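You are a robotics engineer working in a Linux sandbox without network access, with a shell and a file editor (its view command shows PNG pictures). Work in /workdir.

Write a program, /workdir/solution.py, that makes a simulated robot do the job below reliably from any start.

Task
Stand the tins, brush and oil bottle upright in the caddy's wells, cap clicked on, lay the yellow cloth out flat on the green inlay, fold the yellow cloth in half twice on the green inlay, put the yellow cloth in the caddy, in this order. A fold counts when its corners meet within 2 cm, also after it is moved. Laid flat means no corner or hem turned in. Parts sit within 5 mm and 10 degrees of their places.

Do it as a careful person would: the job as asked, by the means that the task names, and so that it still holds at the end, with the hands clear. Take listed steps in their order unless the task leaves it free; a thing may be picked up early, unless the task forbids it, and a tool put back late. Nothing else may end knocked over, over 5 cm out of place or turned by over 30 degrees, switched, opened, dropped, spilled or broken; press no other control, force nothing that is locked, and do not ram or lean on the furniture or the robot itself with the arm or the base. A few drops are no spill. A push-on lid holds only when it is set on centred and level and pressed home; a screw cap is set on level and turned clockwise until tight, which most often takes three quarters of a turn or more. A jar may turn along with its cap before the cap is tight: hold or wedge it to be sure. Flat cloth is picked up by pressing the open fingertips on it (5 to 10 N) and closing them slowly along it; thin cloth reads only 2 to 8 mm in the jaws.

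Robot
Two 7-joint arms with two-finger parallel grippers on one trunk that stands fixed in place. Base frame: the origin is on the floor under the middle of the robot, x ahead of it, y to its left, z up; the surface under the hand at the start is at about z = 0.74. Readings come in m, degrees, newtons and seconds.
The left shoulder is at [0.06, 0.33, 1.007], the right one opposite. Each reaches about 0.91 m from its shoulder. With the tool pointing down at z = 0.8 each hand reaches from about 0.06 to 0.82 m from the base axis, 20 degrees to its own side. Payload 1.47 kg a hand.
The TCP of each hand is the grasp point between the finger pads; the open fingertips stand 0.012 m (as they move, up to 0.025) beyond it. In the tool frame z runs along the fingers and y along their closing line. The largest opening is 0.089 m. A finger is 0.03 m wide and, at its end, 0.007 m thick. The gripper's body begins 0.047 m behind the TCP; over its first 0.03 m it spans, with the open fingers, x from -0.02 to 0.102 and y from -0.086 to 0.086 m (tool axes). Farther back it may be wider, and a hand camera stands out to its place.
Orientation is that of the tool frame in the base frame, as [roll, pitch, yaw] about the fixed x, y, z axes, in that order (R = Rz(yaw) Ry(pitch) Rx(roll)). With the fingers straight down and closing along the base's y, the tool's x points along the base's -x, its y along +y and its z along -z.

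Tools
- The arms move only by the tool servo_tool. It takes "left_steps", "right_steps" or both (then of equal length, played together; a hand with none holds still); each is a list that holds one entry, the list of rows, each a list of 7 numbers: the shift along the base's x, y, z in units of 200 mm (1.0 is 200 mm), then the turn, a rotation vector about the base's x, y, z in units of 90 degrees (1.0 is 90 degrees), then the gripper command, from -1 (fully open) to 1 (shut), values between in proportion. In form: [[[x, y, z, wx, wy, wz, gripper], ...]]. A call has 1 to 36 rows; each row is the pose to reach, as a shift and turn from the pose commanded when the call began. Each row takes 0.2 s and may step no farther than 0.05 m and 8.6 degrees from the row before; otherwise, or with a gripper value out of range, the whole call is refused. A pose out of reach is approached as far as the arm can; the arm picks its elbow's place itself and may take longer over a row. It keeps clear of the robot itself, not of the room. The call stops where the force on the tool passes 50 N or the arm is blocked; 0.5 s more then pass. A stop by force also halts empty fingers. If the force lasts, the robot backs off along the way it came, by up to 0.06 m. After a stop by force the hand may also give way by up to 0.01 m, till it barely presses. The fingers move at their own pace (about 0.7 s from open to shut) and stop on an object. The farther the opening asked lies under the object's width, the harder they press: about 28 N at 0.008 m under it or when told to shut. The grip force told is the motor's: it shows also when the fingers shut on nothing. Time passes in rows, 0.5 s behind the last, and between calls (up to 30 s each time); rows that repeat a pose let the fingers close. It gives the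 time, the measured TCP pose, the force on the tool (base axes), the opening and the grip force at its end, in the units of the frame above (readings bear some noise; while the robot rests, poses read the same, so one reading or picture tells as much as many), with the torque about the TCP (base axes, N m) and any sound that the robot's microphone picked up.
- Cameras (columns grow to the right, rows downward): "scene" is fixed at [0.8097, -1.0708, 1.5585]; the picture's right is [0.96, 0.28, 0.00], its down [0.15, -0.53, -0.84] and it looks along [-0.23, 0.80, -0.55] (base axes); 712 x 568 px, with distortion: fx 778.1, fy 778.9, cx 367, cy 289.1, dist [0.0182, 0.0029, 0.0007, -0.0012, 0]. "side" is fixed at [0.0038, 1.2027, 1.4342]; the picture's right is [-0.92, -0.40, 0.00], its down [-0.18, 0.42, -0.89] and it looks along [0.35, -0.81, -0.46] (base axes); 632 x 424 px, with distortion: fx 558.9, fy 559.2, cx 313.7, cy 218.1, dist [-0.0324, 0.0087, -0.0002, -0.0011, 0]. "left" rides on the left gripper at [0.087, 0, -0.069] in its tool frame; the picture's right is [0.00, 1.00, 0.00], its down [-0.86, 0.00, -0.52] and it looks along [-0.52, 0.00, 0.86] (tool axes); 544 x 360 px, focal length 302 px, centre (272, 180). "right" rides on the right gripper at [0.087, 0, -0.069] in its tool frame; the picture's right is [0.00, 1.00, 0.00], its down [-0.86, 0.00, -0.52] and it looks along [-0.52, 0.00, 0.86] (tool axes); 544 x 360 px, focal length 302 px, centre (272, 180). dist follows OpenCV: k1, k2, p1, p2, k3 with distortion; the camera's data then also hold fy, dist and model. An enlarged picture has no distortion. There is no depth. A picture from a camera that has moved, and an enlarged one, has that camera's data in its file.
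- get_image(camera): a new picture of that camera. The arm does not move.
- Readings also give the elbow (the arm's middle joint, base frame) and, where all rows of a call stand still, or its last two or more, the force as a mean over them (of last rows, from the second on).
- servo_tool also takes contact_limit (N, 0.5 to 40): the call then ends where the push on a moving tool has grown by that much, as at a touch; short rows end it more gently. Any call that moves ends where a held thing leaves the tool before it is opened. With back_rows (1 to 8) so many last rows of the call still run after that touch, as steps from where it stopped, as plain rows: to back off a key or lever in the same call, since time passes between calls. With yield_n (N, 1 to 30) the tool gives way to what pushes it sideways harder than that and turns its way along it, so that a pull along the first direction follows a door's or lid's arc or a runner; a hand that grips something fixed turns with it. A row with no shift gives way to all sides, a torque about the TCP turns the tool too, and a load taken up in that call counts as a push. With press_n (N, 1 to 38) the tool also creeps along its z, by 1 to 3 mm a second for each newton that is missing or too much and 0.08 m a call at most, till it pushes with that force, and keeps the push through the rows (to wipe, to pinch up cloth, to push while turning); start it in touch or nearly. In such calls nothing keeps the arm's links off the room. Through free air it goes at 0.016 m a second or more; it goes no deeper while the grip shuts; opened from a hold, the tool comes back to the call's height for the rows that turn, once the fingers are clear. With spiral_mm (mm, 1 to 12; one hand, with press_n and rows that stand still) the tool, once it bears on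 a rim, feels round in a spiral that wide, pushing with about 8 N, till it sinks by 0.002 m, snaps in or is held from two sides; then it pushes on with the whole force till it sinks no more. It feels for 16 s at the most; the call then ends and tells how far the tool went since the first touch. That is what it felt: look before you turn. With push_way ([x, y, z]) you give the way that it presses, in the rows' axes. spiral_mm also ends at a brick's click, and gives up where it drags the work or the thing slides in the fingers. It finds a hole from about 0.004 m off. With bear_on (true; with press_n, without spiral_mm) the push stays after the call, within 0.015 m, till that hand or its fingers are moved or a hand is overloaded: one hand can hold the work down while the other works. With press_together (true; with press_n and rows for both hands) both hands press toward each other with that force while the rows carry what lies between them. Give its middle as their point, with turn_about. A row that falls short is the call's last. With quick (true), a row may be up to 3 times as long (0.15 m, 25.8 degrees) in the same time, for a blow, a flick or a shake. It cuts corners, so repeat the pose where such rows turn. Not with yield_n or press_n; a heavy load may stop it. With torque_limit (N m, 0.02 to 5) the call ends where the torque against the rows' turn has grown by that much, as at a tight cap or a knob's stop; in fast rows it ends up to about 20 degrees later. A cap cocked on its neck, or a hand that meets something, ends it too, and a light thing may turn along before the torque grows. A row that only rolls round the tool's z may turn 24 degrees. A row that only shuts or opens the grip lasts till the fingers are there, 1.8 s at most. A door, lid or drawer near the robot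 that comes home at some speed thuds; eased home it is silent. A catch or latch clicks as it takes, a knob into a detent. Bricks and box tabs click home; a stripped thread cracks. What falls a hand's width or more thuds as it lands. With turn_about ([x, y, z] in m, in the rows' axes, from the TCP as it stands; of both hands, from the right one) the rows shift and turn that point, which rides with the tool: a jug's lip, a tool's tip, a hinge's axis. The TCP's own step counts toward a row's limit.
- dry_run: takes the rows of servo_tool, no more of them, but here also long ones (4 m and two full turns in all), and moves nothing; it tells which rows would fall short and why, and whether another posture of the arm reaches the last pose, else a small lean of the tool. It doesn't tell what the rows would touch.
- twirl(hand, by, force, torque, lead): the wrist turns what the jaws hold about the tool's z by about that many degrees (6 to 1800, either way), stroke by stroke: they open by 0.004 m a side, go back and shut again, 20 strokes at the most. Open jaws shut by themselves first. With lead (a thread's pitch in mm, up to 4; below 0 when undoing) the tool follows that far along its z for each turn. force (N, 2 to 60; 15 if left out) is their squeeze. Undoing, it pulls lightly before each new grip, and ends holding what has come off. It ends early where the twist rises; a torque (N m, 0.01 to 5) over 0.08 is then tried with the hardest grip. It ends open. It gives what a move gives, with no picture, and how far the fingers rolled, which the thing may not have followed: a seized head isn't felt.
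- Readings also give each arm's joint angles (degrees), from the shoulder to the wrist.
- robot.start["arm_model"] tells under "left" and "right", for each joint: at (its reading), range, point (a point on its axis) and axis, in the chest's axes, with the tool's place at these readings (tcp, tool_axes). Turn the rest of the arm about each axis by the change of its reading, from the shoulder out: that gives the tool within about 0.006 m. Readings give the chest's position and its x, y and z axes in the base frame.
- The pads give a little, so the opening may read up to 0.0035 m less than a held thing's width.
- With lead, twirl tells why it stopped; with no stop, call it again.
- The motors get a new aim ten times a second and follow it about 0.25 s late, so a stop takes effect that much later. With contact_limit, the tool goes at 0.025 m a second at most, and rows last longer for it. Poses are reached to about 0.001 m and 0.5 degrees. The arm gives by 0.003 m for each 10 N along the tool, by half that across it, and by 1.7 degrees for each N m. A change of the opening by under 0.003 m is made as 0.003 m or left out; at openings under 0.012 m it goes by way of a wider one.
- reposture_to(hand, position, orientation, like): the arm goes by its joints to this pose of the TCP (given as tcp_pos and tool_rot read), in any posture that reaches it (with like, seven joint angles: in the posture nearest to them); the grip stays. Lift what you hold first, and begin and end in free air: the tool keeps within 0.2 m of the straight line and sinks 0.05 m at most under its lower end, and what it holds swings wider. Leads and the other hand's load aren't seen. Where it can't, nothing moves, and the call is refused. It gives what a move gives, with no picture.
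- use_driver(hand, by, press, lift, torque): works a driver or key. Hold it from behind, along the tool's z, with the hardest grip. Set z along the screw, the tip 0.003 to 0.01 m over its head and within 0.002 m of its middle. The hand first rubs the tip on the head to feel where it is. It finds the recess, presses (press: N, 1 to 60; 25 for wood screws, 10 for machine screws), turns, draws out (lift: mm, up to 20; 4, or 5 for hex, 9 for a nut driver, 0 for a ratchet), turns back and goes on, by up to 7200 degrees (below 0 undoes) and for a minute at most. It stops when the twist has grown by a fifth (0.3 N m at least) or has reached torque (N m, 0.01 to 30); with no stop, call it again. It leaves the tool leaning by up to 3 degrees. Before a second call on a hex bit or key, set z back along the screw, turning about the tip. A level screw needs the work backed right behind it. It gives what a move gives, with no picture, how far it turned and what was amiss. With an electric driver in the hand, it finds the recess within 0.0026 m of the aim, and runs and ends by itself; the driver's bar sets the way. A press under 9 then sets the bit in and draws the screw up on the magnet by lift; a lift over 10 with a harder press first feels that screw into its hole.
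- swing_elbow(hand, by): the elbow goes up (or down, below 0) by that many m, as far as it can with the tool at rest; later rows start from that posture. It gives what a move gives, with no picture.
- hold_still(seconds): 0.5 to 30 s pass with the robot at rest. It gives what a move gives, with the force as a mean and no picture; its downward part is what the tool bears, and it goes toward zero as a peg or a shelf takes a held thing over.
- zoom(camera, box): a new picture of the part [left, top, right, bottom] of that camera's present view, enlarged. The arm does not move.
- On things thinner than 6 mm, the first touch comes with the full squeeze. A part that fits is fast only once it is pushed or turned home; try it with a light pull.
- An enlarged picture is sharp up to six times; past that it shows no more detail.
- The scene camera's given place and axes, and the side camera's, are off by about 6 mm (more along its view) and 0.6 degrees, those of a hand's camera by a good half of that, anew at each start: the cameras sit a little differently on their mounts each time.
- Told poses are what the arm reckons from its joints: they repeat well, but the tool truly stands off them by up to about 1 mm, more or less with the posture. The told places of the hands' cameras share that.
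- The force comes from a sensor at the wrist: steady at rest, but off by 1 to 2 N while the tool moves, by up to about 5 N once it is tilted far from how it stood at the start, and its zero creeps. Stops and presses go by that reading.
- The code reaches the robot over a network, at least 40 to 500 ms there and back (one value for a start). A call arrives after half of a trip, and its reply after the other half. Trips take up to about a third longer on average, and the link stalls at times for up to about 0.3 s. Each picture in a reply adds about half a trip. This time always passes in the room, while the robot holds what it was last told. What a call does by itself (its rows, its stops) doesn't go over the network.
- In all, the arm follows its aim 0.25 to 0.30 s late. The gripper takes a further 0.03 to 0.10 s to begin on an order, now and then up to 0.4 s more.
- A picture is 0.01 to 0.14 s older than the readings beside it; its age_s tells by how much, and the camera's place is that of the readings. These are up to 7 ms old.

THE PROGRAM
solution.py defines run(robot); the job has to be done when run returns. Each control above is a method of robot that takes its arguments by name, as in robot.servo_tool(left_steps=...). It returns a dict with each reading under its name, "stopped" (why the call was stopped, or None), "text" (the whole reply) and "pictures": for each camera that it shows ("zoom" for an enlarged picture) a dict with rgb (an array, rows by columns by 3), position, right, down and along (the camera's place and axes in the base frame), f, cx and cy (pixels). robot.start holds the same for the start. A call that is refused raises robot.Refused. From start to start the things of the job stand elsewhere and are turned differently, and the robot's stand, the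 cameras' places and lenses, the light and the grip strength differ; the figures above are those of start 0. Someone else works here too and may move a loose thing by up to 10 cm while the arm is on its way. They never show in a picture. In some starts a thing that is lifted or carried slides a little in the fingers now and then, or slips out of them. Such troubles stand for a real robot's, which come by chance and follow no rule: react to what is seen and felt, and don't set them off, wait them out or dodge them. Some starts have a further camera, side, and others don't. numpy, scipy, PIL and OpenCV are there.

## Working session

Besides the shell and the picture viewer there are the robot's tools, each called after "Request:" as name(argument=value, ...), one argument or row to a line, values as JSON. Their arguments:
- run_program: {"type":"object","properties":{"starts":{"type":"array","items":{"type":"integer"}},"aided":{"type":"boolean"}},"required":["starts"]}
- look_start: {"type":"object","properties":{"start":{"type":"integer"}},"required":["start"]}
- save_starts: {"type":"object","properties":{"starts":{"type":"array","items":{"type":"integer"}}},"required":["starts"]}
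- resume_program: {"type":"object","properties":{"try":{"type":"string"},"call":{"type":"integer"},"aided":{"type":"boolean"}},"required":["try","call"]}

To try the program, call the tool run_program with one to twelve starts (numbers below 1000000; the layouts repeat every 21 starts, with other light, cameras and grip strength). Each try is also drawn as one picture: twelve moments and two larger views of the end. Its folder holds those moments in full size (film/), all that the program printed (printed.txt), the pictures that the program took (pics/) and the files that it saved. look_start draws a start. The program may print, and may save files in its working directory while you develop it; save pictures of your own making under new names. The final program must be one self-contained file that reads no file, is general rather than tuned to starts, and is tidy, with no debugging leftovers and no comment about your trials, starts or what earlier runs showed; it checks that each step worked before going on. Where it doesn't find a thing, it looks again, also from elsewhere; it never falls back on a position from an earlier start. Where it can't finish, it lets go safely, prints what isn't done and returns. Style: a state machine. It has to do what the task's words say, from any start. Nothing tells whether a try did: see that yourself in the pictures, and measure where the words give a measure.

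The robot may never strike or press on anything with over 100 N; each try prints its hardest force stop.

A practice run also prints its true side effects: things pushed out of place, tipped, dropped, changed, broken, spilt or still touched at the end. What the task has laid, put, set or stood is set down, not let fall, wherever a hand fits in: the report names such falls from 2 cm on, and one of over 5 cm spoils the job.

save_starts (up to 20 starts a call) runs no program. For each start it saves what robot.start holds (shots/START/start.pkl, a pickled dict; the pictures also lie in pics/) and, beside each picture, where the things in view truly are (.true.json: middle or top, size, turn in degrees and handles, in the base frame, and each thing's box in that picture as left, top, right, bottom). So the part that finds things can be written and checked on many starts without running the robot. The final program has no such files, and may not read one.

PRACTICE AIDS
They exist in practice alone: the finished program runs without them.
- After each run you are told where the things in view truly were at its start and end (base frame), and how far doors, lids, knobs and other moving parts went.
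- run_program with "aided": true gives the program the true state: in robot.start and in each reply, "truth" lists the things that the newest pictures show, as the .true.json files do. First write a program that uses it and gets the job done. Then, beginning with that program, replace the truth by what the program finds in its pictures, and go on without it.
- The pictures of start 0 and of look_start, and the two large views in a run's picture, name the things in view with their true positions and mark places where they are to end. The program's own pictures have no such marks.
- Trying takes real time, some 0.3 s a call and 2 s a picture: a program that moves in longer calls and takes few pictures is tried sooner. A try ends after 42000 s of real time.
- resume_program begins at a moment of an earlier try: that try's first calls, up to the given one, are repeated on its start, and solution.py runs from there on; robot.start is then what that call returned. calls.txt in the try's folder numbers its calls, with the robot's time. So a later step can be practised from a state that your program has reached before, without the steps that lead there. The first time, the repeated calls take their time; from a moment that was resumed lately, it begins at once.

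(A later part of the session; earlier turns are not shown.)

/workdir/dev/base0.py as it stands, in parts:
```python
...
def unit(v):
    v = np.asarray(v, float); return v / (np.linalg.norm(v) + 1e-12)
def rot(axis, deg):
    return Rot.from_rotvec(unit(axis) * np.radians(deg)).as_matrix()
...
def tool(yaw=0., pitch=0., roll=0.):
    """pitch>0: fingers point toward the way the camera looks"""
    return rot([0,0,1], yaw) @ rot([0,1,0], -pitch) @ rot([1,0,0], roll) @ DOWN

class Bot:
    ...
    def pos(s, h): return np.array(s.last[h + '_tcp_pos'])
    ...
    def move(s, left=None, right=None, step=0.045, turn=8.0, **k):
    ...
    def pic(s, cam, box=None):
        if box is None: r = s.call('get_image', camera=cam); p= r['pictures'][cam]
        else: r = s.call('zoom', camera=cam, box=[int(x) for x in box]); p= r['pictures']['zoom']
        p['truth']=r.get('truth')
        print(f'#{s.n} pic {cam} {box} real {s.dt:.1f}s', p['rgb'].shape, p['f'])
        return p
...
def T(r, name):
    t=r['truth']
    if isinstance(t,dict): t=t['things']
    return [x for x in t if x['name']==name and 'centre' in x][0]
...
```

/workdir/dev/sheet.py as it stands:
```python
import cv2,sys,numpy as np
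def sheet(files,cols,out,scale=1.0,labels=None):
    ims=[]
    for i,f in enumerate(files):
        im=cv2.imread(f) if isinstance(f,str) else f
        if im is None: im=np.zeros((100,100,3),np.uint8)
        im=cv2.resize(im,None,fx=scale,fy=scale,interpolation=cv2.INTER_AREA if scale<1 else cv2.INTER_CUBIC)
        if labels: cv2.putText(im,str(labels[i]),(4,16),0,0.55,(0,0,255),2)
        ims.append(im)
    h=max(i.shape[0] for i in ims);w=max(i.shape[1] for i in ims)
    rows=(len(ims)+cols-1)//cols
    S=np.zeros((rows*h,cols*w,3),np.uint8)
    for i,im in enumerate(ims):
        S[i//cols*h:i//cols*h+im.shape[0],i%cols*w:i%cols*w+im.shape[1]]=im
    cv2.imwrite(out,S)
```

View /workdir/dev/a.png

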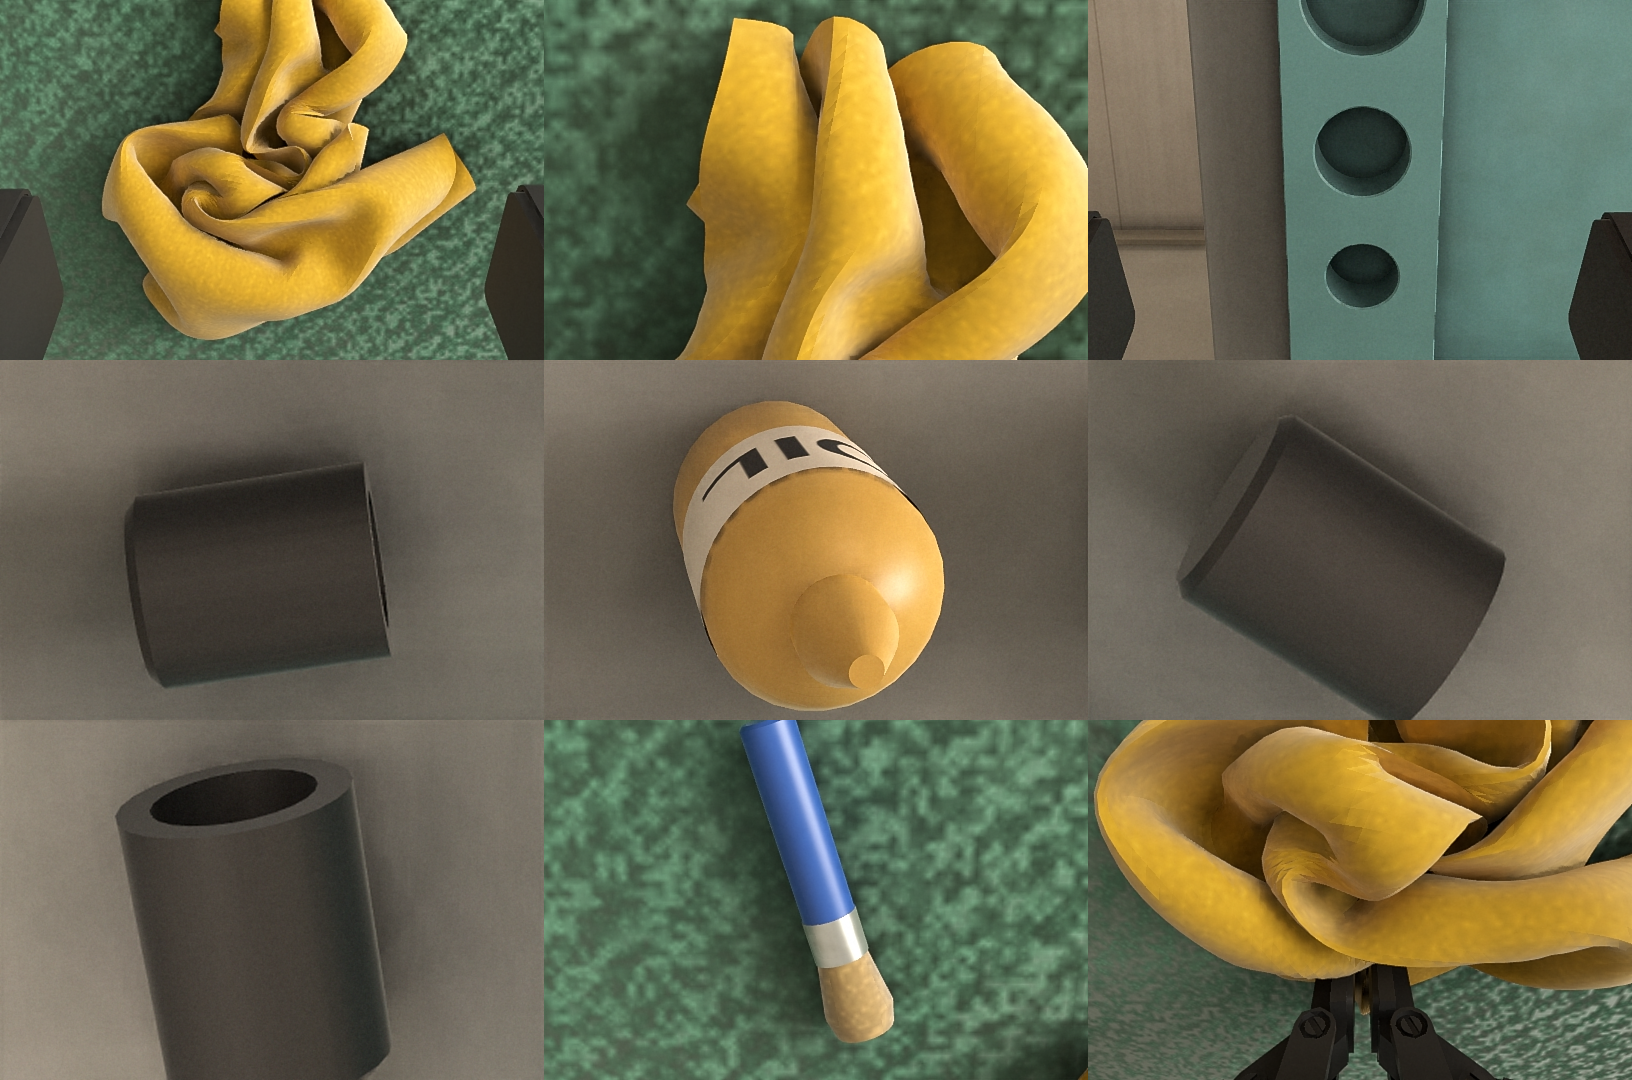

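View /workdir/runs/004_start0/pics/030_zoom.png

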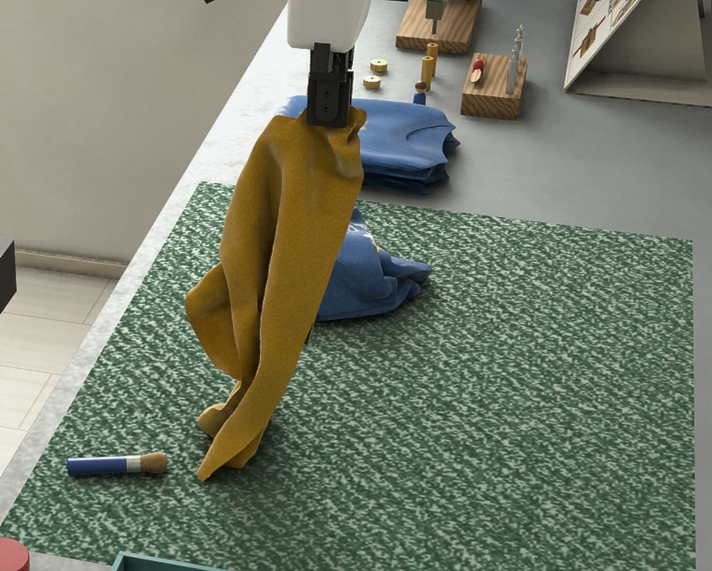

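```bash
cd /workdir; cat >> dev/base0.py <<'E'

SH={'left':np.array([0.06,0.33,1.007]),'right':np.array([0.06,-0.33,1.007])}
SG={'left':1,'right':-1}
TZ=0.74
def lean(h,p,R,lim=0.625,least=0):
    """tilt R outward from the shoulder until p is in reach"""
    d=np.array(p)-SH[h]; r=np.hypot(d[0],d[1]); u=np.array([d[0],d[1],0])/r
    for th in range(least,91):
        t=np.radians(th)
        if np.hypot(r-0.247*np.sin(t)-0.076*np.cos(t),d[2]+0.247*np.cos(t)-0.076*np.sin(t))<lim: break
    return rot(np.cross(u,[0,0,1]),th)@R
def out(h,p,least=0):
    d=np.array(p)-SH[h]
    return lean(h,p,tool(180+np.degrees(np.arctan2(d[1],d[0]))),least=least)
def ext(w): return 0.025-0.013*(w/0.089)**2
def tip2tcp(tip,R,w):
    z=R[:,2]; low=abs(R[2,0])*0.013
    return np.array([tip[0],tip[1],tip[2]+low])-z*ext(w)
def cloth(b,cam='scene'):
    p=b.pic(cam); t=T(p,'yellow cloth'); c=np.array(t['own_corners'])
    print('   CLOTH',t['own_corners'],t['lies_open'],t['top_z'],'sides',np.round(np.linalg.norm(c-np.roll(c,1,0),axis=1),3))
    return t,c
def pinch(b,G,w=0.04,press=7):
    """G: hand -> (xy,R)"""
    b.move(**{h:[(tip2tcp([*g[:2],TZ+0.09],R,w),R,w),(tip2tcp([*g[:2],TZ+0.012],R,w),)] for h,(g,R) in G.items()})
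    for h,(g,R) in G.items():
        b.move(**{h:[(tip2tcp([*g[:2],TZ-0.004],R,w),R)]},contact_limit=4)
    b.move(**{h:[(b.pos(h)+[0,0,0.0005],None,0.0,5),(None,None,0.0,2)] for h in G},press_n=press,push_way=[0,0,-1])
def top(b,h,xy,z=1.12):
    R=tool(180,-31); p=np.array([xy[0],xy[1],z+0.1])-R@[0.087,0,-0.069]
    b.move(**{h:[(p,R,0.089)]})
    return cloth(b,h)
def flip(b):
    b.move(left=[([0.42,0.25,1.05],tool(90)),(None,tool(180))],right=[([0.42,-0.25,1.05],tool(-90)),(None,tool(-180))])
E
cat > dev/e2.py <<'E'
def run(robot):
    b=Bot(robot)
    inl=[x for x in robot.start['truth'] if x['name']=='green inlay'][0]['top']
    x0=inl[0]-0.28; y0=inl[1]-0.355
    flip(b)
    t,c=top(b,'left',[x0+0.22,y0+0.2])
    cl=np.array(t['centre'])
    g=np.array(t['corners']); g=g[np.argmax(g[:,1])]; g=g+unit(cl-g)*0.02
    pinch(b,{'left':(g,out('left',[*g[:2],0.765]))})
    p1=[x0+0.2,y0+0.04,1.2]
    b.move(left=[([g[0],g[1],0.9],),(p1,out('left',p1)),(None,None,None,4)])
    t,c=cloth(b)
    k=np.argmin(c[:,2]); L=1.2-0.02-c[k,2]; print('hang',L)
    p2=[x0+0.2,y0+0.04,TZ+L+0.02]; p3=[x0+0.2,y0+0.06+L,0.80]
    b.move(left=[(p2,out('left',p2)),(p3,out('left',p3))],step=0.035)
    t,c=top(b,'right',[x0+0.2,y0+0.1],1.0)
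    g=c[k]+unit([*(np.array(t['centre'])-c[k])[:2],0])*0.012
    pinch(b,{'right':(g,tool(180))})
    b.pic('right')
    p1=[x0+0.2,y0+0.36,1.22]
    b.move(left=[(None,None,0.05),(b.pos('left')+[0,0,0.1],),([0.4,0.5,1.05],)])
    b.move(right=[([g[0],g[1],1.0],),([x0+0.15,y0+0.2,1.22],out('right',[x0+0.15,y0+0.2,1.22])),(None,None,None,4)])
    t,c=cloth(b); b.pic('side')
    L=1.22-0.02-c[:,2].min(); print('hang',L)
    p2=[x0+0.2,y0+0.36,TZ+L+0.02]; p3=[x0+0.2,y0+0.36-L,0.82]
    b.move(right=[(p2,out('right',p2)),(p3,out('right',p3))],step=0.035)
    t,c=top(b,'left',[x0+0.2,y0+0.2],1.0)
    print('real',time.time()-b.t0)
E
cat dev/base0.py dev/e2.py > solution.py
```

```text
(no output)
```

Request:
run_program(
  starts=[0,4,9],
  aided=true,
)

```text
start 0: the program ran to its end; ended at 54 s after 22 calls; force stops 0; side effects: polishing cloth is still touched; picture: runs/005_start0/film.png
truly, at the start (base frame, m): polish tin middle [0.441, -0.191, 0.762], turned -89.0 degrees; wax tin middle [0.433, -0.266, 0.762], turned 114.0 degrees; oil bottle middle [0.434, -0.341, 0.782], turned -84.0 degrees; dusting brush middle [0.481, -0.003, 0.748], turned 17.0 degrees; black bottle cap middle [0.492, -0.379, 0.749], turned 100.0 degrees; yellow cloth middle [0.631, 0.088, 0.763], its own corners [[0.568, 0.133, 0.741], [0.521, 0.071, 0.753], [0.729, 0.063, 0.744], [0.645, 0.188, 0.741]], 21% lying open; green inlay top [0.688, 0.227, 0.74], turned -90.0 degrees; caddy top [0.648, -0.238, 0.745], turned -90.0 degrees; caddy middle [0.648, -0.27, 0.753], turned -90.0 degrees
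truly, at the end (base frame, m): polish tin middle [0.441, -0.191, 0.762], turned -89.0 degrees; wax tin middle [0.433, -0.266, 0.762], turned 114.0 degrees; oil bottle middle [0.434, -0.341, 0.782], turned -84.0 degrees; dusting brush middle [0.478, 0.007, 0.748], turned -70.0 degrees; black bottle cap middle [0.492, -0.379, 0.749], turned 100.0 degrees; yellow cloth middle [0.596, -0.008, 0.757], its own corners [[0.567, 0.0, 0.741], [0.605, -0.227, 0.797], [0.631, 0.081, 0.741], [0.573, 0.213, 0.743]], 42% lying open; green inlay top [0.688, 0.227, 0.74], turned -90.0 degrees; caddy top [0.648, -0.238, 0.745], turned -90.0 degrees; caddy middle [0.648, -0.27, 0.753], turned -90.0 degrees; blue t-shirt middle [0.589, 0.412, 0.759], its own corners (two of the hem, then the upper outer ends) [[0.538, 0.381, 0.742], [0.595, 0.414, 0.742], [0.631, 0.34, 0.741], [0.532, 0.52, 0.741]], the middle of its top edge [0.635, 0.447, 0.742], 22% lying open
 on the tool changed by as much as was asked; the commanded pose now lies on the row's line, as far along as the tool got []
    
#6 move N=7 real 14.2s t=15.8 l [0.6489, 0.1782, 0.7666] [179.8, -0.5, -14.7] F[-0.2, 0.7, 7.4] w0.0025 g28.0  []
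#7 move N=16 real 14.6s t=19.8 l [0.6057, -0.0881, 1.1955] [-179.9, -29.5, -37.2] F[-0.2, 0.9, -1.1] w0.0025 g28.1  []
#8 pic scene None real 1.7s (568, 712, 3) 778.1
   CLOTH [[0.678, -0.097, 0.819], [0.593, -0.179, 0.746], [0.594, -0.095, 0.925], [0.631, -0.097, 1.173]] 0.13 1.193 sides [0.357 0.139 0.198 0.251]
hang 0.43399999999999994
#9 move N=19 real 22.6s t=24.8 l [0.6077, 0.3662, 0.8003] [180.0, -0.4, 3.6] F[0.2, -0.4, 1.0] w0.0025 g27.7  []
#10 move N=7 real 19.5s t=27.0 r [0.5695, -0.0285, 0.9957] [179.8, -30.9, 0.2] F[-0.6, -0.2, 0.7] w0.0887 g0.0  []
#11 pic right None real 2.8s (360, 544, 3) 301.8
   CLOTH [[0.73, -0.001, 0.742], [0.55, -0.076, 0.742], [0.593, 0.187, 0.741], [0.619, 0.366, 0.769]] 0.47 0.787 sides [0.384 0.195 0.266 0.183]
#12 move N=6 real 20.7s t=29.5 r [0.5525, -0.0645, 0.7743] [180.0, 0.1, 0.0] F[-0.5, 0.2, 0.0] w0.0393 g0.1  []
#13 move N=1 real 13.8s t=31.0 r [0.5537, -0.0633, 0.7669] [-179.9, 0.0, 0.0] F[0.1, 0.3, 1.1] w0.0395 g0.6 stopped in row 1 (right hand): the force on the tool changed by as much as was asked; the commanded pose now lies on the row's line, as far along as the tool got []
    
#14 move N=7 real 35.6s t=34.8 r [0.5541, -0.0619, 0.767] [-179.6, -0.3, -0.1] F[-1.9, 1.7, 8.2] w0.0025 g25.8  []
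#15 pic right None real 3.1s (360, 544, 3) 301.8
#16 move N=11 real 24.6s t=39.3 l [0.4005, 0.5003, 1.0492] [179.9, -0.4, 3.6] F[0.0, 0.2, 0.3] w0.05 g0.1  []
#17 move N=16 real 16.7s t=43.2 r [0.5567, 0.0698, 1.2155] [179.4, -23.9, 38.8] F[-0.2, -0.4, -0.3] w0.0025 g25.2  []
#18 pic scene None real 2.3s (568, 712, 3) 778.1
   CLOTH [[0.453, 0.108, 0.942], [0.562, 0.073, 1.193], [0.582, 0.072, 0.826], [0.529, 0.093, 0.741]] 0.11 1.208 sides [0.215 0.276 0.368 0.102]
#19 pic side None real 1.7s (424, 632, 3) 558.9
hang 0.45899999999999996
#20 move N=23 real 19.7s t=49.3 r [0.6084, -0.2263, 0.82] [-179.6, 0.0, 10.6] F[-0.1, 0.7, 0.3] w0.0025 g25.5  []
#21 move N=11 real 10.3s t=53.1 l [0.5676, 0.0735, 0.9965] [179.8, -31.0, 0.3] F[-0.7, 1.0, -1.1] w0.0887 g0.1  []
#22 pic left None real 1.0s (360, 544, 3) 301.8
   CLOTH [[0.567, 0.0, 0.741], [0.605, -0.227, 0.797], [0.631, 0.081, 0.741], [0.573, 0.213, 0.743]] 0.42 0.811 sides [0.213 0.237 0.314 0.144]
real 240.4022135734558

start 4: the program ran to its end; ended at 60 s after 22 calls; force stops 0; side effects: polishing cloth is still touched; picture: runs/005_start4/film.png
truly, at the start (base frame, m): polish tin middle [0.455, -0.124, 0.762], turned -156.0 degrees; wax tin middle [0.447, -0.205, 0.762], turned 150.0 degrees; oil bottle middle [0.472, -0.319, 0.782], turned -13.0 degrees; dusting brush middle [0.471, 0.047, 0.748], turned -21.0 degrees; black bottle cap middle [0.472, -0.363, 0.749], turned 174.0 degrees; yellow cloth middle [0.668, 0.17, 0.758], its own corners [[0.614, 0.219, 0.741], [0.578, 0.132, 0.756], [0.824, 0.133, 0.747], [0.692, 0.303, 0.741]], 27% lying open; green inlay top [0.688, 0.277, 0.74], turned -90.0 degrees; caddy top [0.648, -0.188, 0.745], turned -90.0 degrees; caddy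 middle [0.648, -0.22, 0.753], turned -90.0 degrees; blue t-shirt middle [0.595, 0.432, 0.762], its own corners (two of the hem, then the upper outer ends) [[0.544, 0.409, 0.743], [0.599, 0.438, 0.742], [0.627, 0.37, 0.741], [0.551, 0.547, 0.741]], the middle of its top edge [0.64, 0.467, 0.742], 22% lying open
truly, at the end (base frame, m): polish tin middle [0.455, -0.124, 0.762], turned -156.0 degrees; wax tin middle [0.447, -0.205, 0.762], turned 150.0 degrees; oil bottle middle [0.472, -0.319, 0.782], turned -13.0 degrees; dusting brush middle [0.471, 0.047, 0.748], turned -21.0 degrees; black bottle cap middle [0.472, -0.363, 0.749], turned 174.0 degrees; yellow cloth middle [0.614, 0.038, 0.756], its own corners [[0.597, -0.08, 0.741], [0.608, -0.177, 0.795], [0.639, 0.061, 0.741], [0.587, 0.284, 0.741]], 51% lying open; green inlay top [0.688, 0.277, 0.74], turned -90.0 degrees; caddy top [0.648, -0.188, 0.745], turned -90.0 degrees; caddy middle [0.648, -0.22, 0.753], turned -90.0 degrees; blue t-shirt middle [0.588, 0.462, 0.759], its own corners (two of the hem, then the upper outer ends) [[0.536, 0.43, 0.742], [0.594, 0.464, 0.742], [0.633, 0.39, 0.741], [0.528, 0.569, 0.741]], the middle of its top edge [0.633, 0.499, 0.742], 23% lying open
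ce on the tool changed by as much as was asked; the commanded pose now lies on the row's line, as far along as the tool got []
    
#6 move N=7 real 21.7s t=20.6 l [0.69, 0.2818, 0.7676] [-180.0, -0.3, -4.5] F[-1.0, -0.3, 7.1] w0.0044 g7.5  []
#7 move N=17 real 14.8s t=24.7 l [0.6062, -0.0367, 1.1954] [179.6, -24.8, -33.5] F[-1.0, 0.5, -0.3] w0.004 g6.6  []
#8 pic scene None real 0.9s (568, 712, 3) 778.1
   CLOTH [[0.685, -0.097, 0.812], [0.603, -0.062, 0.741], [0.585, -0.009, 0.992], [0.611, -0.037, 1.167]] 0.11 1.192 sides [0.368 0.114 0.257 0.179]
hang 0.43899999999999995
#9 move N=19 real 21.3s t=29.4 l [0.608, 0.4209, 0.7996] [-179.8, 0.3, 9.4] F[0.0, -0.5, 0.7] w0.0044 g7.0  []
#10 move N=8 real 22.7s t=31.9 r [0.569, 0.0228, 0.9962] [179.9, -31.1, 0.2] F[0.5, -0.7, -0.5] w0.0887 g0.1  []
#11 pic right None real 1.3s (360, 544, 3) 301.8
   CLOTH [[0.7, 0.083, 0.741], [0.598, -0.02, 0.741], [0.633, 0.318, 0.744], [0.599, 0.421, 0.773]] 0.46 0.794 sides [0.354 0.145 0.34  0.112]
#12 move N=6 real 16.6s t=33.9 r [0.5996, -0.0088, 0.775] [-179.9, 0.4, 0.1] F[0.0, -0.2, 0.0] w0.0405 g0.0  []
#13 move N=1 real 12.7s t=35.3 r [0.6, -0.0086, 0.7658] [-179.7, -0.2, -0.4] F[0.1, 0.1, 1.3] w0.0405 g0.1 stopped in row 1 (right hand): the force on the tool changed by as much as was asked; the commanded pose now lies on the row's line, as far along as the tool got []
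    
#14 move N=7 real 65.7s t=42.7 r [0.5999, -0.0069, 0.7662] [-179.6, -0.4, -0.2] F[-0.5, 1.1, 6.4] w0.0025 g22.4  []
#15 pic right None real 1.5s (360, 544, 3) 301.8
#16 move N=10 real 24.6s t=46.7 l [0.4007, 0.5003, 1.0492] [-179.8, 0.3, 9.3] F[-0.1, 0.0, -0.1] w0.0503 g0.1  []
#17 move N=17 real 19.9s t=50.7 r [0.557, 0.1199, 1.2146] [179.3, -28.8, 42.0] F[-0.3, -0.5, -0.9] w0.0025 g21.8  []
#18 pic scene None real 1.5s (568, 712, 3) 778.1
   CLOTH [[0.531, 0.081, 0.925], [0.567, 0.127, 1.192], [0.565, 0.064, 0.83], [0.593, 0.203, 0.741]] 0.13 1.206 sides [0.229 0.273 0.367 0.167]
#19 pic side None real 1.1s (424, 632, 3) 470.4
hang 0.45899999999999996
#20 move N=23 real 23.1s t=56.2 r [0.6083, -0.1758, 0.8205] [-179.7, 0.1, 16.0] F[-0.3, -0.3, -0.5] w0.0025 g21.9  []
#21 move N=10 real 12.9s t=59.6 l [0.5683, 0.123, 0.9963] [-179.8, -31.0, 0.2] F[-1.0, 0.5, -0.1] w0.0887 g0.0  []
#22 pic left None real 0.9s (360, 544, 3) 301.8
   CLOTH [[0.597, -0.08, 0.741], [0.608, -0.177, 0.795], [0.639, 0.061, 0.741], [0.587, 0.284, 0.741]] 0.51 0.807 sides [0.364 0.112 0.246 0.229]
real 277.34812593460083

start 9: the program ran to its end; ended at 53 s after 22 calls; force stops 0; side effects: polishing cloth is still touched; picture: runs/005_start9/film.png
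truly, at the start (base frame, m): polish tin middle [0.358, -0.185, 0.762], turned -168.0 degrees; wax tin middle [0.33, -0.364, 0.762], turned 113.0 degrees; oil bottle middle [0.333, -0.301, 0.782], turned 73.0 degrees; dusting brush middle [0.463, -0.07, 0.748], turned 13.0 degrees; black bottle cap middle [0.326, -0.44, 0.749], turned 136.0 degrees; yellow cloth middle [0.486, 0.041, 0.757], its own corners [[0.405, 0.061, 0.741], [0.372, 0.008, 0.762], [0.581, -0.027, 0.741], [0.606, 0.154, 0.742]], 31% lying open; green inlay top [0.588, 0.227, 0.74], turned -90.0 degrees; caddy top [0.548, -0.238, 0.745], turned -90.0 degrees; caddy middle [0.548, -0.27, 0.753], turned -90.0 degrees
truly, at the end (base frame, m): polish tin middle [0.358, -0.185, 0.762], turned -168.0 degrees; wax tin middle [0.33, -0.364, 0.762], turned 113.0 degrees; oil bottle middle [0.333, -0.301, 0.782], turned 73.0 degrees; dusting brush middle [0.47, -0.125, 0.748], turned 87.0 degrees; black bottle cap middle [0.326, -0.44, 0.749], turned 136.0 degrees; yellow cloth middle [0.498, -0.016, 0.76], its own corners [[0.497, -0.018, 0.741], [0.516, -0.137, 0.767], [0.618, 0.108, 0.742], [0.507, 0.159, 0.741]], 42% lying open; green inlay top [0.588, 0.227, 0.74], turned -90.0 degrees; caddy top [0.548, -0.238, 0.745], turned -90.0 degrees; caddy middle [0.548, -0.27, 0.753], turned -90.0 degrees; blue t-shirt middle [0.49, 0.409, 0.759], its own corners (two of the hem, then the upper outer ends) [[0.44, 0.373, 0.742], [0.495, 0.41, 0.742], [0.536, 0.339, 0.741], [0.429, 0.516, 0.741]], the middle of its top edge [0.534, 0.446, 0.742], 23% lying open
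 on the tool changed by as much as was asked; the commanded pose now lies on the row's line, as far along as the tool got []
    
#6 move N=7 real 11.5s t=16.2 l [0.5932, 0.1391, 0.7658] [-180.0, -0.4, -19.7] F[0.3, -0.8, 5.9] w0.0024 g21.8  []
#7 move N=16 real 15.7s t=21.0 l [0.5058, -0.0869, 1.1955] [179.8, -15.7, -42.8] F[-0.2, -0.1, -0.3] w0.0024 g21.5  []
#8 pic scene None real 1.3s (568, 712, 3) 579.7
   CLOTH [[0.535, -0.016, 0.811], [0.487, -0.074, 0.742], [0.507, -0.152, 0.942], [0.517, -0.097, 1.173]] 0.13 1.189 sides [0.371 0.102 0.216 0.238]
hang 0.43799999999999994
#9 move N=19 real 18.1s t=25.8 l [0.5086, 0.3698, 0.7999] [-179.8, 0.0, 4.8] F[-0.1, -1.0, 0.1] w0.0024 g21.4  []
#10 move N=6 real 15.2s t=27.7 r [0.4689, -0.0278, 0.9964] [179.9, -30.8, 0.1] F[-0.2, 0.6, 0.5] w0.0888 g0.0  []
#11 pic right None real 2.2s (360, 544, 3) 301.8
   CLOTH [[0.514, 0.143, 0.741], [0.476, 0.006, 0.743], [0.643, 0.154, 0.747], [0.516, 0.371, 0.774]] 0.52 0.791 sides [0.23  0.142 0.223 0.253]
#12 move N=6 real 17.0s t=30.0 r [0.4771, 0.0181, 0.7748] [179.9, -0.1, 0.2] F[0.2, 0.1, -0.1] w0.0396 g0.0  []
#13 move N=1 real 11.6s t=31.4 r [0.4771, 0.0182, 0.7667] [179.8, -0.2, 0.0] F[0.1, -0.1, 1.5] w0.0396 g0.1 stopped in row 1 (right hand): the force on the tool changed by as much as was asked; the commanded pose now lies on the row's line, as far along as the tool got []
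    
#14 move N=7 real 27.9s t=34.8 r [0.4784, 0.0194, 0.7678] [-179.7, -0.5, -0.2] F[0.0, 0.6, 6.0] w0.0024 g18.9  []
#15 pic right None real 3.1s (360, 544, 3) 301.8
#16 move N=10 real 26.9s t=39.1 l [0.4011, 0.5, 1.0491] [-179.8, 0.0, 4.7] F[0.1, -0.1, -0.2] w0.0495 g0.1  []
#17 move N=16 real 20.7s t=43.0 r [0.456, 0.0705, 1.2153] [179.8, -12.0, 45.2] F[0.0, 0.1, -0.2] w0.0024 g19.1  []
#18 pic scene None real 1.9s (568, 712, 3) 579.7
   CLOTH [[0.439, 0.067, 0.965], [0.48, 0.08, 1.135], [0.452, 0.138, 0.872], [0.423, 0.098, 0.798]] 0.13 1.203 sides [0.171 0.175 0.271 0.089]
#19 pic side None real 1.7s (424, 632, 3) 499.4
hang 0.4019999999999999
#20 move N=22 real 21.2s t=48.8 r [0.5081, -0.1698, 0.8202] [180.0, 0.0, 20.1] F[-0.1, 0.5, -0.1] w0.0024 g18.8  []
#21 move N=10 real 17.2s t=52.3 l [0.4686, 0.0735, 0.9968] [179.8, -31.0, 0.2] F[0.1, -0.1, 0.2] w0.0885 g0.1  []
#22 pic left None real 1.4s (360, 544, 3) 301.8
   CLOTH [[0.497, -0.018, 0.741], [0.516, -0.137, 0.767], [0.618, 0.108, 0.742], [0.507, 0.159, 0.741]] 0.42 0.806 sides [0.177 0.123 0.267 0.122]
real 226.91436219215393
```

```bash
cd /workdir; python3 -c "
import sys,glob; sys.path.insert(0,'dev')
from sheet import *
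F=[]
for s in [0,4,9]:
    f=sorted(x for x in glob.glob(f'runs/005_start{s}/pics/*.png') if '000_' not in x); print([x.split('/')[-1] for x in f])
    F+=[cv2.resize(cv2.imread(f[i]),(544,400)) if 'scene' in f[i] else f[i] for i in (2,3,4,6)]
sheet(F,4,'dev/a.png',0.85)
"
```

```text
['004_left.png', '011_scene.png', '015_right.png', '020_right.png', '024_scene.png', '025_side.png', '029_left.png']
['004_left.png', '011_scene.png', '015_right.png', '020_right.png', '024_scene.png', '025_side.png', '029_left.png']
['004_left.png', '011_scene.png', '015_right.png', '020_right.png', '024_scene.png', '025_side.png', '029_left.png']
```

View /workdir/dev/a.png

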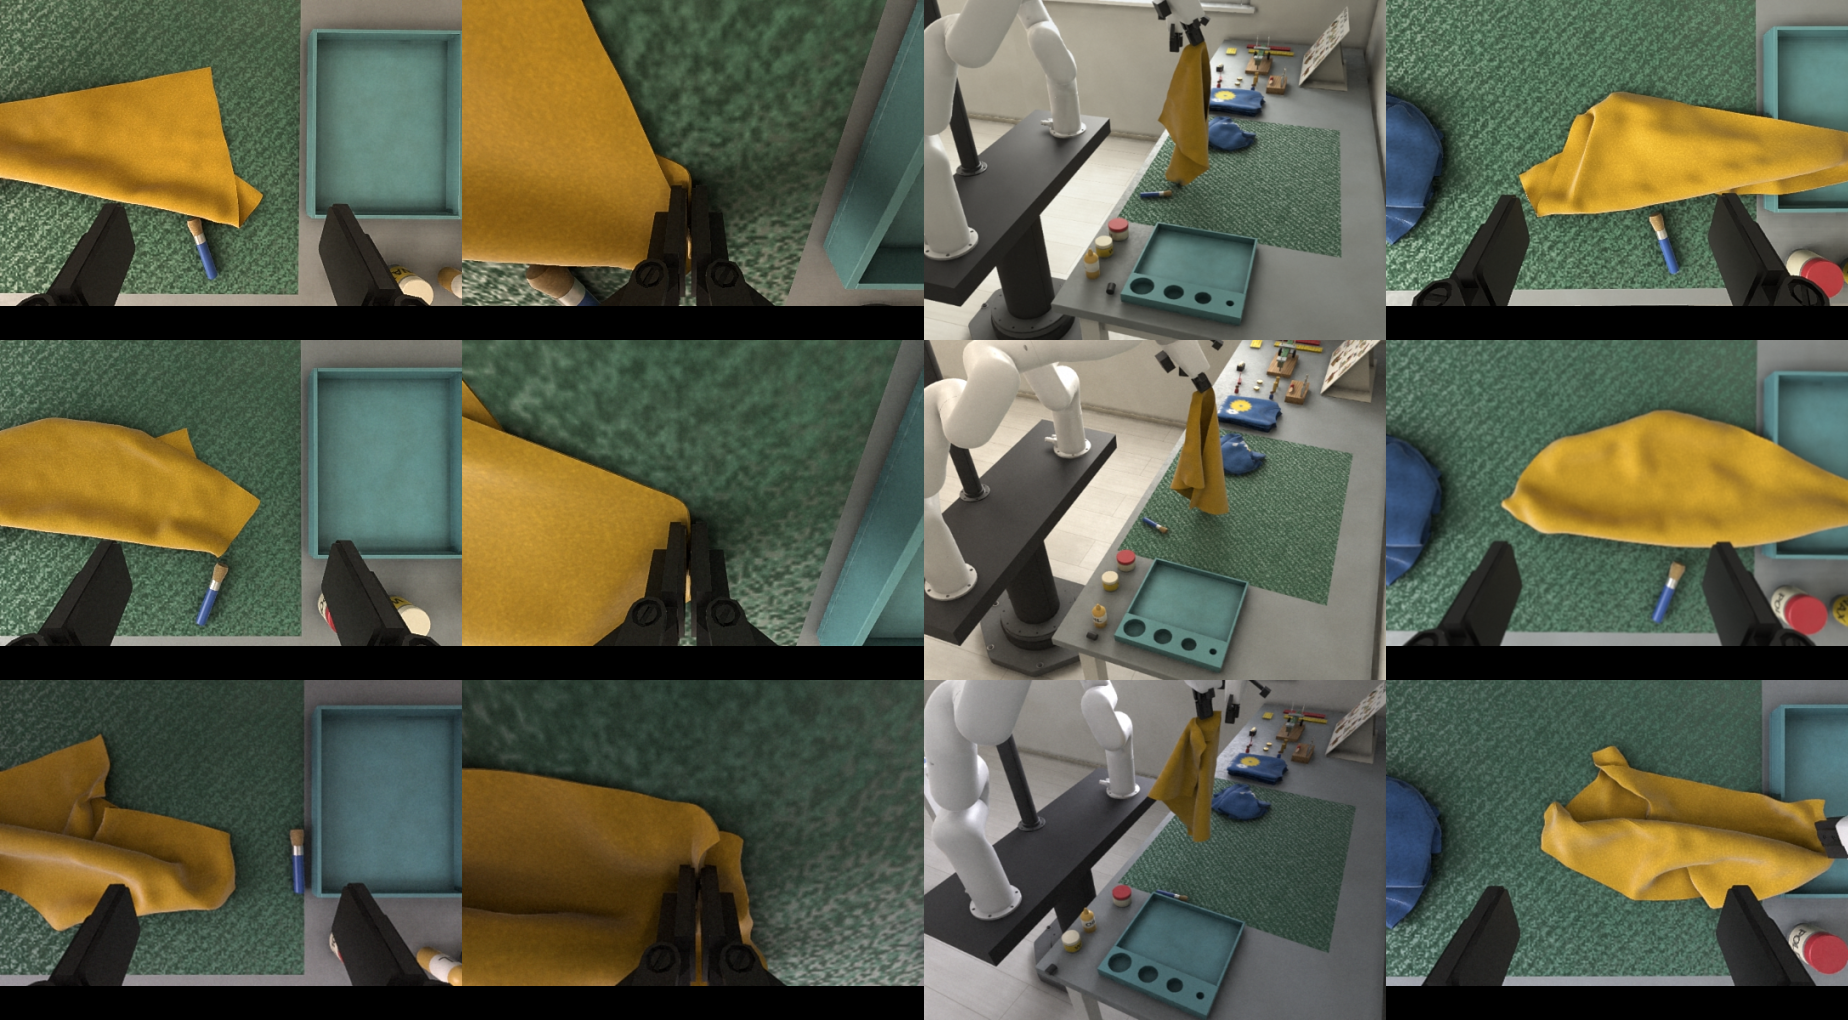

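```bash
cd /workdir; mkdir -p src; cat > src/10_motion.py <<'E'
import itertools

import cv2
import numpy as np
from scipy import ndimage
from scipy.optimize import least_squares
from scipy.spatial.transform import Rotation

# ----------------------------------------------------------------------------
# Geometry of the robot
#
# A hand pose is the vector [x, y, z, face, lean_x, lean_y, opening]: the TCP,
# the azimuth of the camera's side of the hand, the lean of the fingers from
# straight down (degrees, toward where they point) and the jaws' opening.
# ----------------------------------------------------------------------------

HANDS = ("left", "right")
SIDE = {"left": 1, "right": -1}
SHOULDER = {h: np.array([0.06, 0.33 * SIDE[h], 1.007]) for h in HANDS}
WIDE = 0.089
REACH = 0.632
UP = np.array([0.0, 0.0, 1.0])
CAMERA_MOUNT = np.array([0.087, 0.0, -0.069])


class Trouble(Exception):
    """A step did not work out; the state machine decides what comes next."""


def norm(v):
    return float(np.linalg.norm(v))


def unit(v):
    v = np.asarray(v, float)
    return v / (np.linalg.norm(v) + 1e-12)


def heading(degrees):
    return np.array([np.cos(np.radians(degrees)), np.sin(np.radians(degrees))])


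def azimuth(v):
    return float(np.degrees(np.arctan2(v[1], v[0])))


def wrap(degrees, period=360.0):
    return (degrees + period / 2) % period - period / 2


def across(v):
    return np.array([-v[1], v[0]])


def at(xy, z):
    return np.array([xy[0], xy[1], z], float)


def pose(p, face=0.0, lean=(0.0, 0.0), opening=WIDE):
    """A hand pose. A single number as lean tips the fingers toward the camera's side."""
    if np.isscalar(lean):
        lean = lean * heading(face)
    return np.array([p[0], p[1], p[2], face, lean[0], lean[1], opening], float)


def moved(q, by=(0.0, 0.0, 0.0), z=None, opening=None):
    q = np.array(q, float)
    q[:3] += by
    if z is not None:
        q[2] = z
    if opening is not None:
        q[6] = opening
    return q


def lean_matrix(lean):
    return Rotation.from_rotvec([lean[1], -lean[0], 0.0], degrees=True).as_matrix()


def axes(q):
    """The tool's axes (columns) in the base frame."""
    c, s = heading(q[3])
    return lean_matrix(q[4:6]) @ np.array([[c, s, 0.0], [s, -c, 0.0], [0.0, 0.0, -1.0]])


def face_and_lean(frame, near):
    z = frame[:, 2]
    lean = unit(z[:2]) * np.degrees(np.arccos(np.clip(-z[2], -1, 1)))
    face = azimuth(lean_matrix(lean).T @ frame[:, 0])
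    return near + wrap(face - near), lean


def outward(hand, p):
    return azimuth(np.asarray(p)[:2] - SHOULDER[hand][:2])


def wrist(hand, q):
    z = axes(q)[:, 2]
    flange = q[:3] - 0.247 * z
    d = at(heading(outward(hand, flange)), -0.15)
    return flange - 0.076 * unit(d - (d @ z) * z)


def in_reach(hand, q):
    return (norm(wrist(hand, q) - SHOULDER[hand]) < REACH
            and abs(q[3] - outward(hand, q)) < 160)


def reaching(hand, q):
    """The pose, leaned away from the shoulder as far as it takes to be in reach."""
    q = np.array(q, float)
    away = heading(outward(hand, q))
    while norm(wrist(hand, q) - SHOULDER[hand]) > REACH and norm(q[4:6]) < 80:
        q[4:6] += away
    return q


class Arms:
    """Moves the hands along straight pieces between poses and keeps the last readings."""

    def __init__(self, robot):
        self.robot = robot
        self.readings = robot.start
        self.opening = {h: 0.0 if robot.start[h + "_finger_force"] > 4 else robot.start[h + "_width"]
                        for h in HANDS}

    def call(self, name, **arguments):
        try:
            reply = getattr(self.robot, name)(**arguments)
        except self.robot.Refused as refusal:
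            raise Trouble(f"{name} was refused: {refusal}") from None
        if "left_tcp_pos" in reply:
            self.readings = reply
        return reply

    def read(self, hand, name):
        return np.array(self.readings[f"{hand}_{name}"], float)

    def width(self, hand):
        return float(self.read(hand, "width"))

    def force(self, hand):
        return self.read(hand, "wrist_force")

    def frame(self, hand):
        return Rotation.from_euler("xyz", self.read(hand, "tool_rot"), degrees=True).as_matrix()

    def pose(self, hand):
        p = self.read(hand, "tcp_pos")
        roll = self.read(hand, "joint angles")[6]
        near = azimuth(p - self.read(hand, "elbow")) + SIDE[hand] * roll
        face, lean = face_and_lean(self.frame(hand), near)
        return pose(p, face, lean, self.opening[hand])

    def rows(self, ways, step, turn):
        """Cuts the ways of one or both hands into rows that they play together."""
        last = {h: self.pose(h) for h in ways}
        rows = {h: [] for h in ways}
        for goals in zip(*ways.values()):
            count = 1
            for h, q in zip(ways, goals):
                d = q - last[h]
                count = max(count, int(np.ceil(norm(d[:3]) / step)),
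                            int(np.ceil((abs(d[3]) + norm(d[4:6])) / turn)))
            for h, q in zip(ways, goals):
                rows[h] += [last[h] + (q - last[h]) * k / count for k in range(1, count + 1)]
                last[h] = q
        return rows

    def steps(self, hand, rows):
        p, frame = self.read(hand, "tcp_pos"), self.frame(hand)
        return [[[*map(float, (q[:3] - p) / 0.2),
                  *map(float, Rotation.from_matrix(axes(q) @ frame.T).as_rotvec(degrees=True) / 90),
                  float(np.clip(1 - 2 * q[6] / WIDE, -1, 1))] for q in rows]]

    def move(self, ways, step=0.045, turn=7.0, **options):
        """Plays ways ({hand: [poses]}); returns why it was stopped, or None."""
        rows = self.rows(ways, step, turn)
        total, done = len(next(iter(rows.values()))), 0
        while done < total:
            count = min(36, total - done)
            for h in rows:
                start = self.pose(h)
                swing = [abs(q[3] - start[3]) + norm(q[4:6] - start[4:6]) for q in rows[h][done:done + count]]
                count = min([count] + [max(k, 1) for k, s in enumerate(swing) if s > 125])
            part = {h: rows[h][done:done + count] for h in rows}
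            reply = self.call("servo_tool", **{h + "_steps": self.steps(h, part[h]) for h in part}, **options)
            for h in part:
                self.opening[h] = part[h][-1][6]
            done += count
            if reply["stopped"]:
                return reply["stopped"]
            if done < total and any(norm(self.read(h, "tcp_pos") - part[h][-1][:3]) > 0.004 for h in part):
                if any(norm(self.read(h, "tcp_pos") - part[h][-1][:3]) > 0.03 for h in part):
                    return "fell short"
                rows, done = self.rows({h: rows[h][done:] for h in rows}, step * 1.02, turn * 1.02), 0
                total = len(next(iter(rows.values())))
        return None

    def go(self, ways, slack=0.012, **options):
        """A move through free air that has to arrive."""
        stopped = self.move(ways, **options)
        for h, way in ways.items():
            q = self.pose(h)
            if norm(q[:3] - way[-1][:3]) > slack or norm(q[3:6] - way[-1][3:6]) > 8:
                raise Trouble(f"the {h} hand did not arrive ({stopped or 'out of reach'})")

    def shift(self, hand, by=(0.0, 0.0, 0.0), opening=None, **options):
        return self.move({hand: [moved(self.pose(hand), by, opening=opening)]}, **options)
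E
cat > dev/debug.py <<'E'

# ---- development only
import time as _time, pickle as _pickle
_LOG=open('log.txt','w')
def log(*a):
    print(*a,file=_LOG); _LOG.flush()
_call0=Arms.call
_N=[0]; _T0=_time.time(); TRUTH={}
def _call(self,name,**k):
    t=_time.time()
    try: r=_call0(self,name,**k)
    except Trouble as e:
        log('REFUSED',e); raise
    _N[0]+=1
    s=f'#{_N[0]} {name} t={r.get("time_s")} real{_time.time()-t:.0f}'
    if name=='servo_tool':
        s+=' '+str({a:b for a,b in k.items() if 'steps' not in a} or '')
        for h in HANDS:
            if h+'_steps' in k:
                s+=f' n{len(k[h+"_steps"][0])} {h[0].upper()}{np.round(self.pose(h)[:3],4).tolist()}{np.round(self.pose(h)[3:6]).astype(int).tolist()} F{r[h+"_wrist_force"]} w{r[h+"_width"]} g{r[h+"_finger_force"]}'
        extra=[l for l in r['text'].split('\n') if not l.startswith(('time_s','left_','right_','chest','left joints','right joints'))]
        if extra: s+=' | '+' '.join(extra)[:200]
    elif name=='dry_run': s+=' '+r['text'][:400]
    else: s+=' '+str(k)
    if r.get('truth'):
        for x in r['truth']:
            TRUTH[x['name']+('T' if 'top' in x else '')]=x
    log(s)
    return r
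Arms.call=_call
for _x in []: pass
def truth0(robot):
    for x in robot.start.get('truth',[]): TRUTH[x['name']+('T' if 'top' in x else '')]=x
def logcloth(tag=''):
    if 'yellow cloth' not in TRUTH: return None
    t=TRUTH['yellow cloth']; c=np.array(t['own_corners'])
    log('   CLOTH',tag,t['own_corners'],t['lies_open'],t['top_z'],'sides',np.round(np.linalg.norm(c-np.roll(c,-1,0),axis=1),3))
    return c
E
cat > dev/e3.py <<'E'
def run(robot):
    A=Arms(robot); truth0(robot)
    log(A.pose('left'),A.pose('right'))
    x0,y0=np.array(TRUTH['green inlayT']['top'][:2])-[0.28,0.355]
    A.go({'left':[pose([0.42,0.25,1.05],0)],'right':[pose([0.42,-0.25,1.05],0)]})
    log(A.readings['text'])
    # finger pictures
    A.go({'left':[pose([0.45,0.06,1.0],-90,31)],'right':[pose([0.45,-0.16,0.93],0,0,0.0)]})
    A.go({'left':[pose([0.45,0.04,0.99],-90,75)]})
    A.call('get_image',camera='left'); A.call('zoom',camera='left',box=[180,0,364,122])
    A.go({'left':[pose([0.45,0.06,0.99],-90,90)],'right':[pose([0.45,-0.14,0.93],0,0,0.0)]})
    A.call('get_image',camera='left'); A.call('zoom',camera='left',box=[180,80,364,202])
    A.go({'right':[pose([0.45,-0.14,0.93],90,0,0.04)]})
    A.call('get_image',camera='left'); A.call('zoom',camera='left',box=[180,80,364,202])
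    A.go({'left':[pose([0.42,0.25,1.05],0)]})
    P=[x0+0.04,y0+0.3]
    for w,th in [(0.089,0),(0.07,0),(0.05,0),(0.03,0),(0.015,0),(0,0),(0.03,15),(0.03,30),(0.03,45),(0.03,60),(0.03,-20)]:
        q=pose(at(P,0.785),0,th,w)
        A.go({'left':[moved(q,z=0.82),q]})
        A.move({'left':[moved(q,z=0.745)]},contact_limit=4)
        A.move({'left':[A.pose('left')]*3},press_n=5,push_way=[0,0,-1])
        log('TOUCH',w,th,A.pose('left')[2],A.force('left'),A.read('left','ft_torque'))
    A.go({'left':[pose([0.42,0.25,1.05],0)]})
    for L,R in [(pose([0.5,0.05,0.9],0),pose([0.5,-0.05,0.9],0)),(pose([0.5,0.07,0.9],0,0,0),pose([0.5,-0.07,0.9],0,0,0)),(pose([0.66,-0.1,0.8],0,20,0),pose([0.48,-0.1,0.8],0,0,0)),(pose([0.88,0.2,1.14],0,70,0),pose([0.88,-0.05,1.14],20,70,0))]:
        rows=A.rows({'left':[L],'right':[R]},0.045,7)
        A.call('dry_run',**{h+'_steps':A.steps(h,rows[h]) for h in rows})
E
cat src/10_motion.py dev/debug.py dev/e3.py > solution.py
```

```text
(no output)
```

Request:
run_program(
  starts=[0],
  aided=true,
)

```text
start 0: the program ran to its end; ended at 86 s after 52 calls; force stops 0; side effects: none; picture: runs/006_start0/film.png
truly, at the start (base frame, m): polish tin middle [0.441, -0.191, 0.762], turned -89.0 degrees; wax tin middle [0.433, -0.266, 0.762], turned 114.0 degrees; oil bottle middle [0.434, -0.341, 0.782], turned -84.0 degrees; dusting brush middle [0.481, -0.003, 0.748], turned 17.0 degrees; black bottle cap middle [0.492, -0.379, 0.749], turned 100.0 degrees; yellow cloth middle [0.631, 0.088, 0.763], its own corners [[0.568, 0.133, 0.741], [0.521, 0.071, 0.753], [0.729, 0.063, 0.744], [0.645, 0.188, 0.741]], 21% lying open; green inlay top [0.688, 0.227, 0.74], turned -90.0 degrees; caddy top [0.648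, -0.238, 0.745], turned -90.0 degrees; caddy middle [0.648, -0.27, 0.753], turned -90.0 degrees
truly, at the end (base frame, m): polish tin middle [0.441, -0.191, 0.762], turned -89.0 degrees; wax tin middle [0.433, -0.266, 0.762], turned 114.0 degrees; oil bottle middle [0.434, -0.341, 0.782], turned -84.0 degrees; dusting brush middle [0.481, -0.003, 0.748], turned 17.0 degrees; black bottle cap middle [0.492, -0.379, 0.749], turned 100.0 degrees; yellow cloth middle [0.631, 0.088, 0.763], its own corners [[0.568, 0.133, 0.741], [0.521, 0.071, 0.753], [0.729, 0.063, 0.744], [0.645, 0.188, 0.741]], 21% lying open; green inlay top [0.688, 0.227, 0.74], turned -90.0 degrees; caddy top [0.648, -0.238, 0.745], turned -90.0 degrees; caddy middle [0.648, -0.27, 0.753], turned -90.0 degrees; blue t-shirt middle [0.595, 0.382, 0.762], its own corners (two of the hem, then the upper outer ends) [[0.544, 0.359, 0.743], [0.599, 0.388, 0.742], [0.627, 0.32, 0.741], [0.551, 0.497, 0.741]], the middle of its top edge [0.64, 0.417, 0.742], 22% lying open
```

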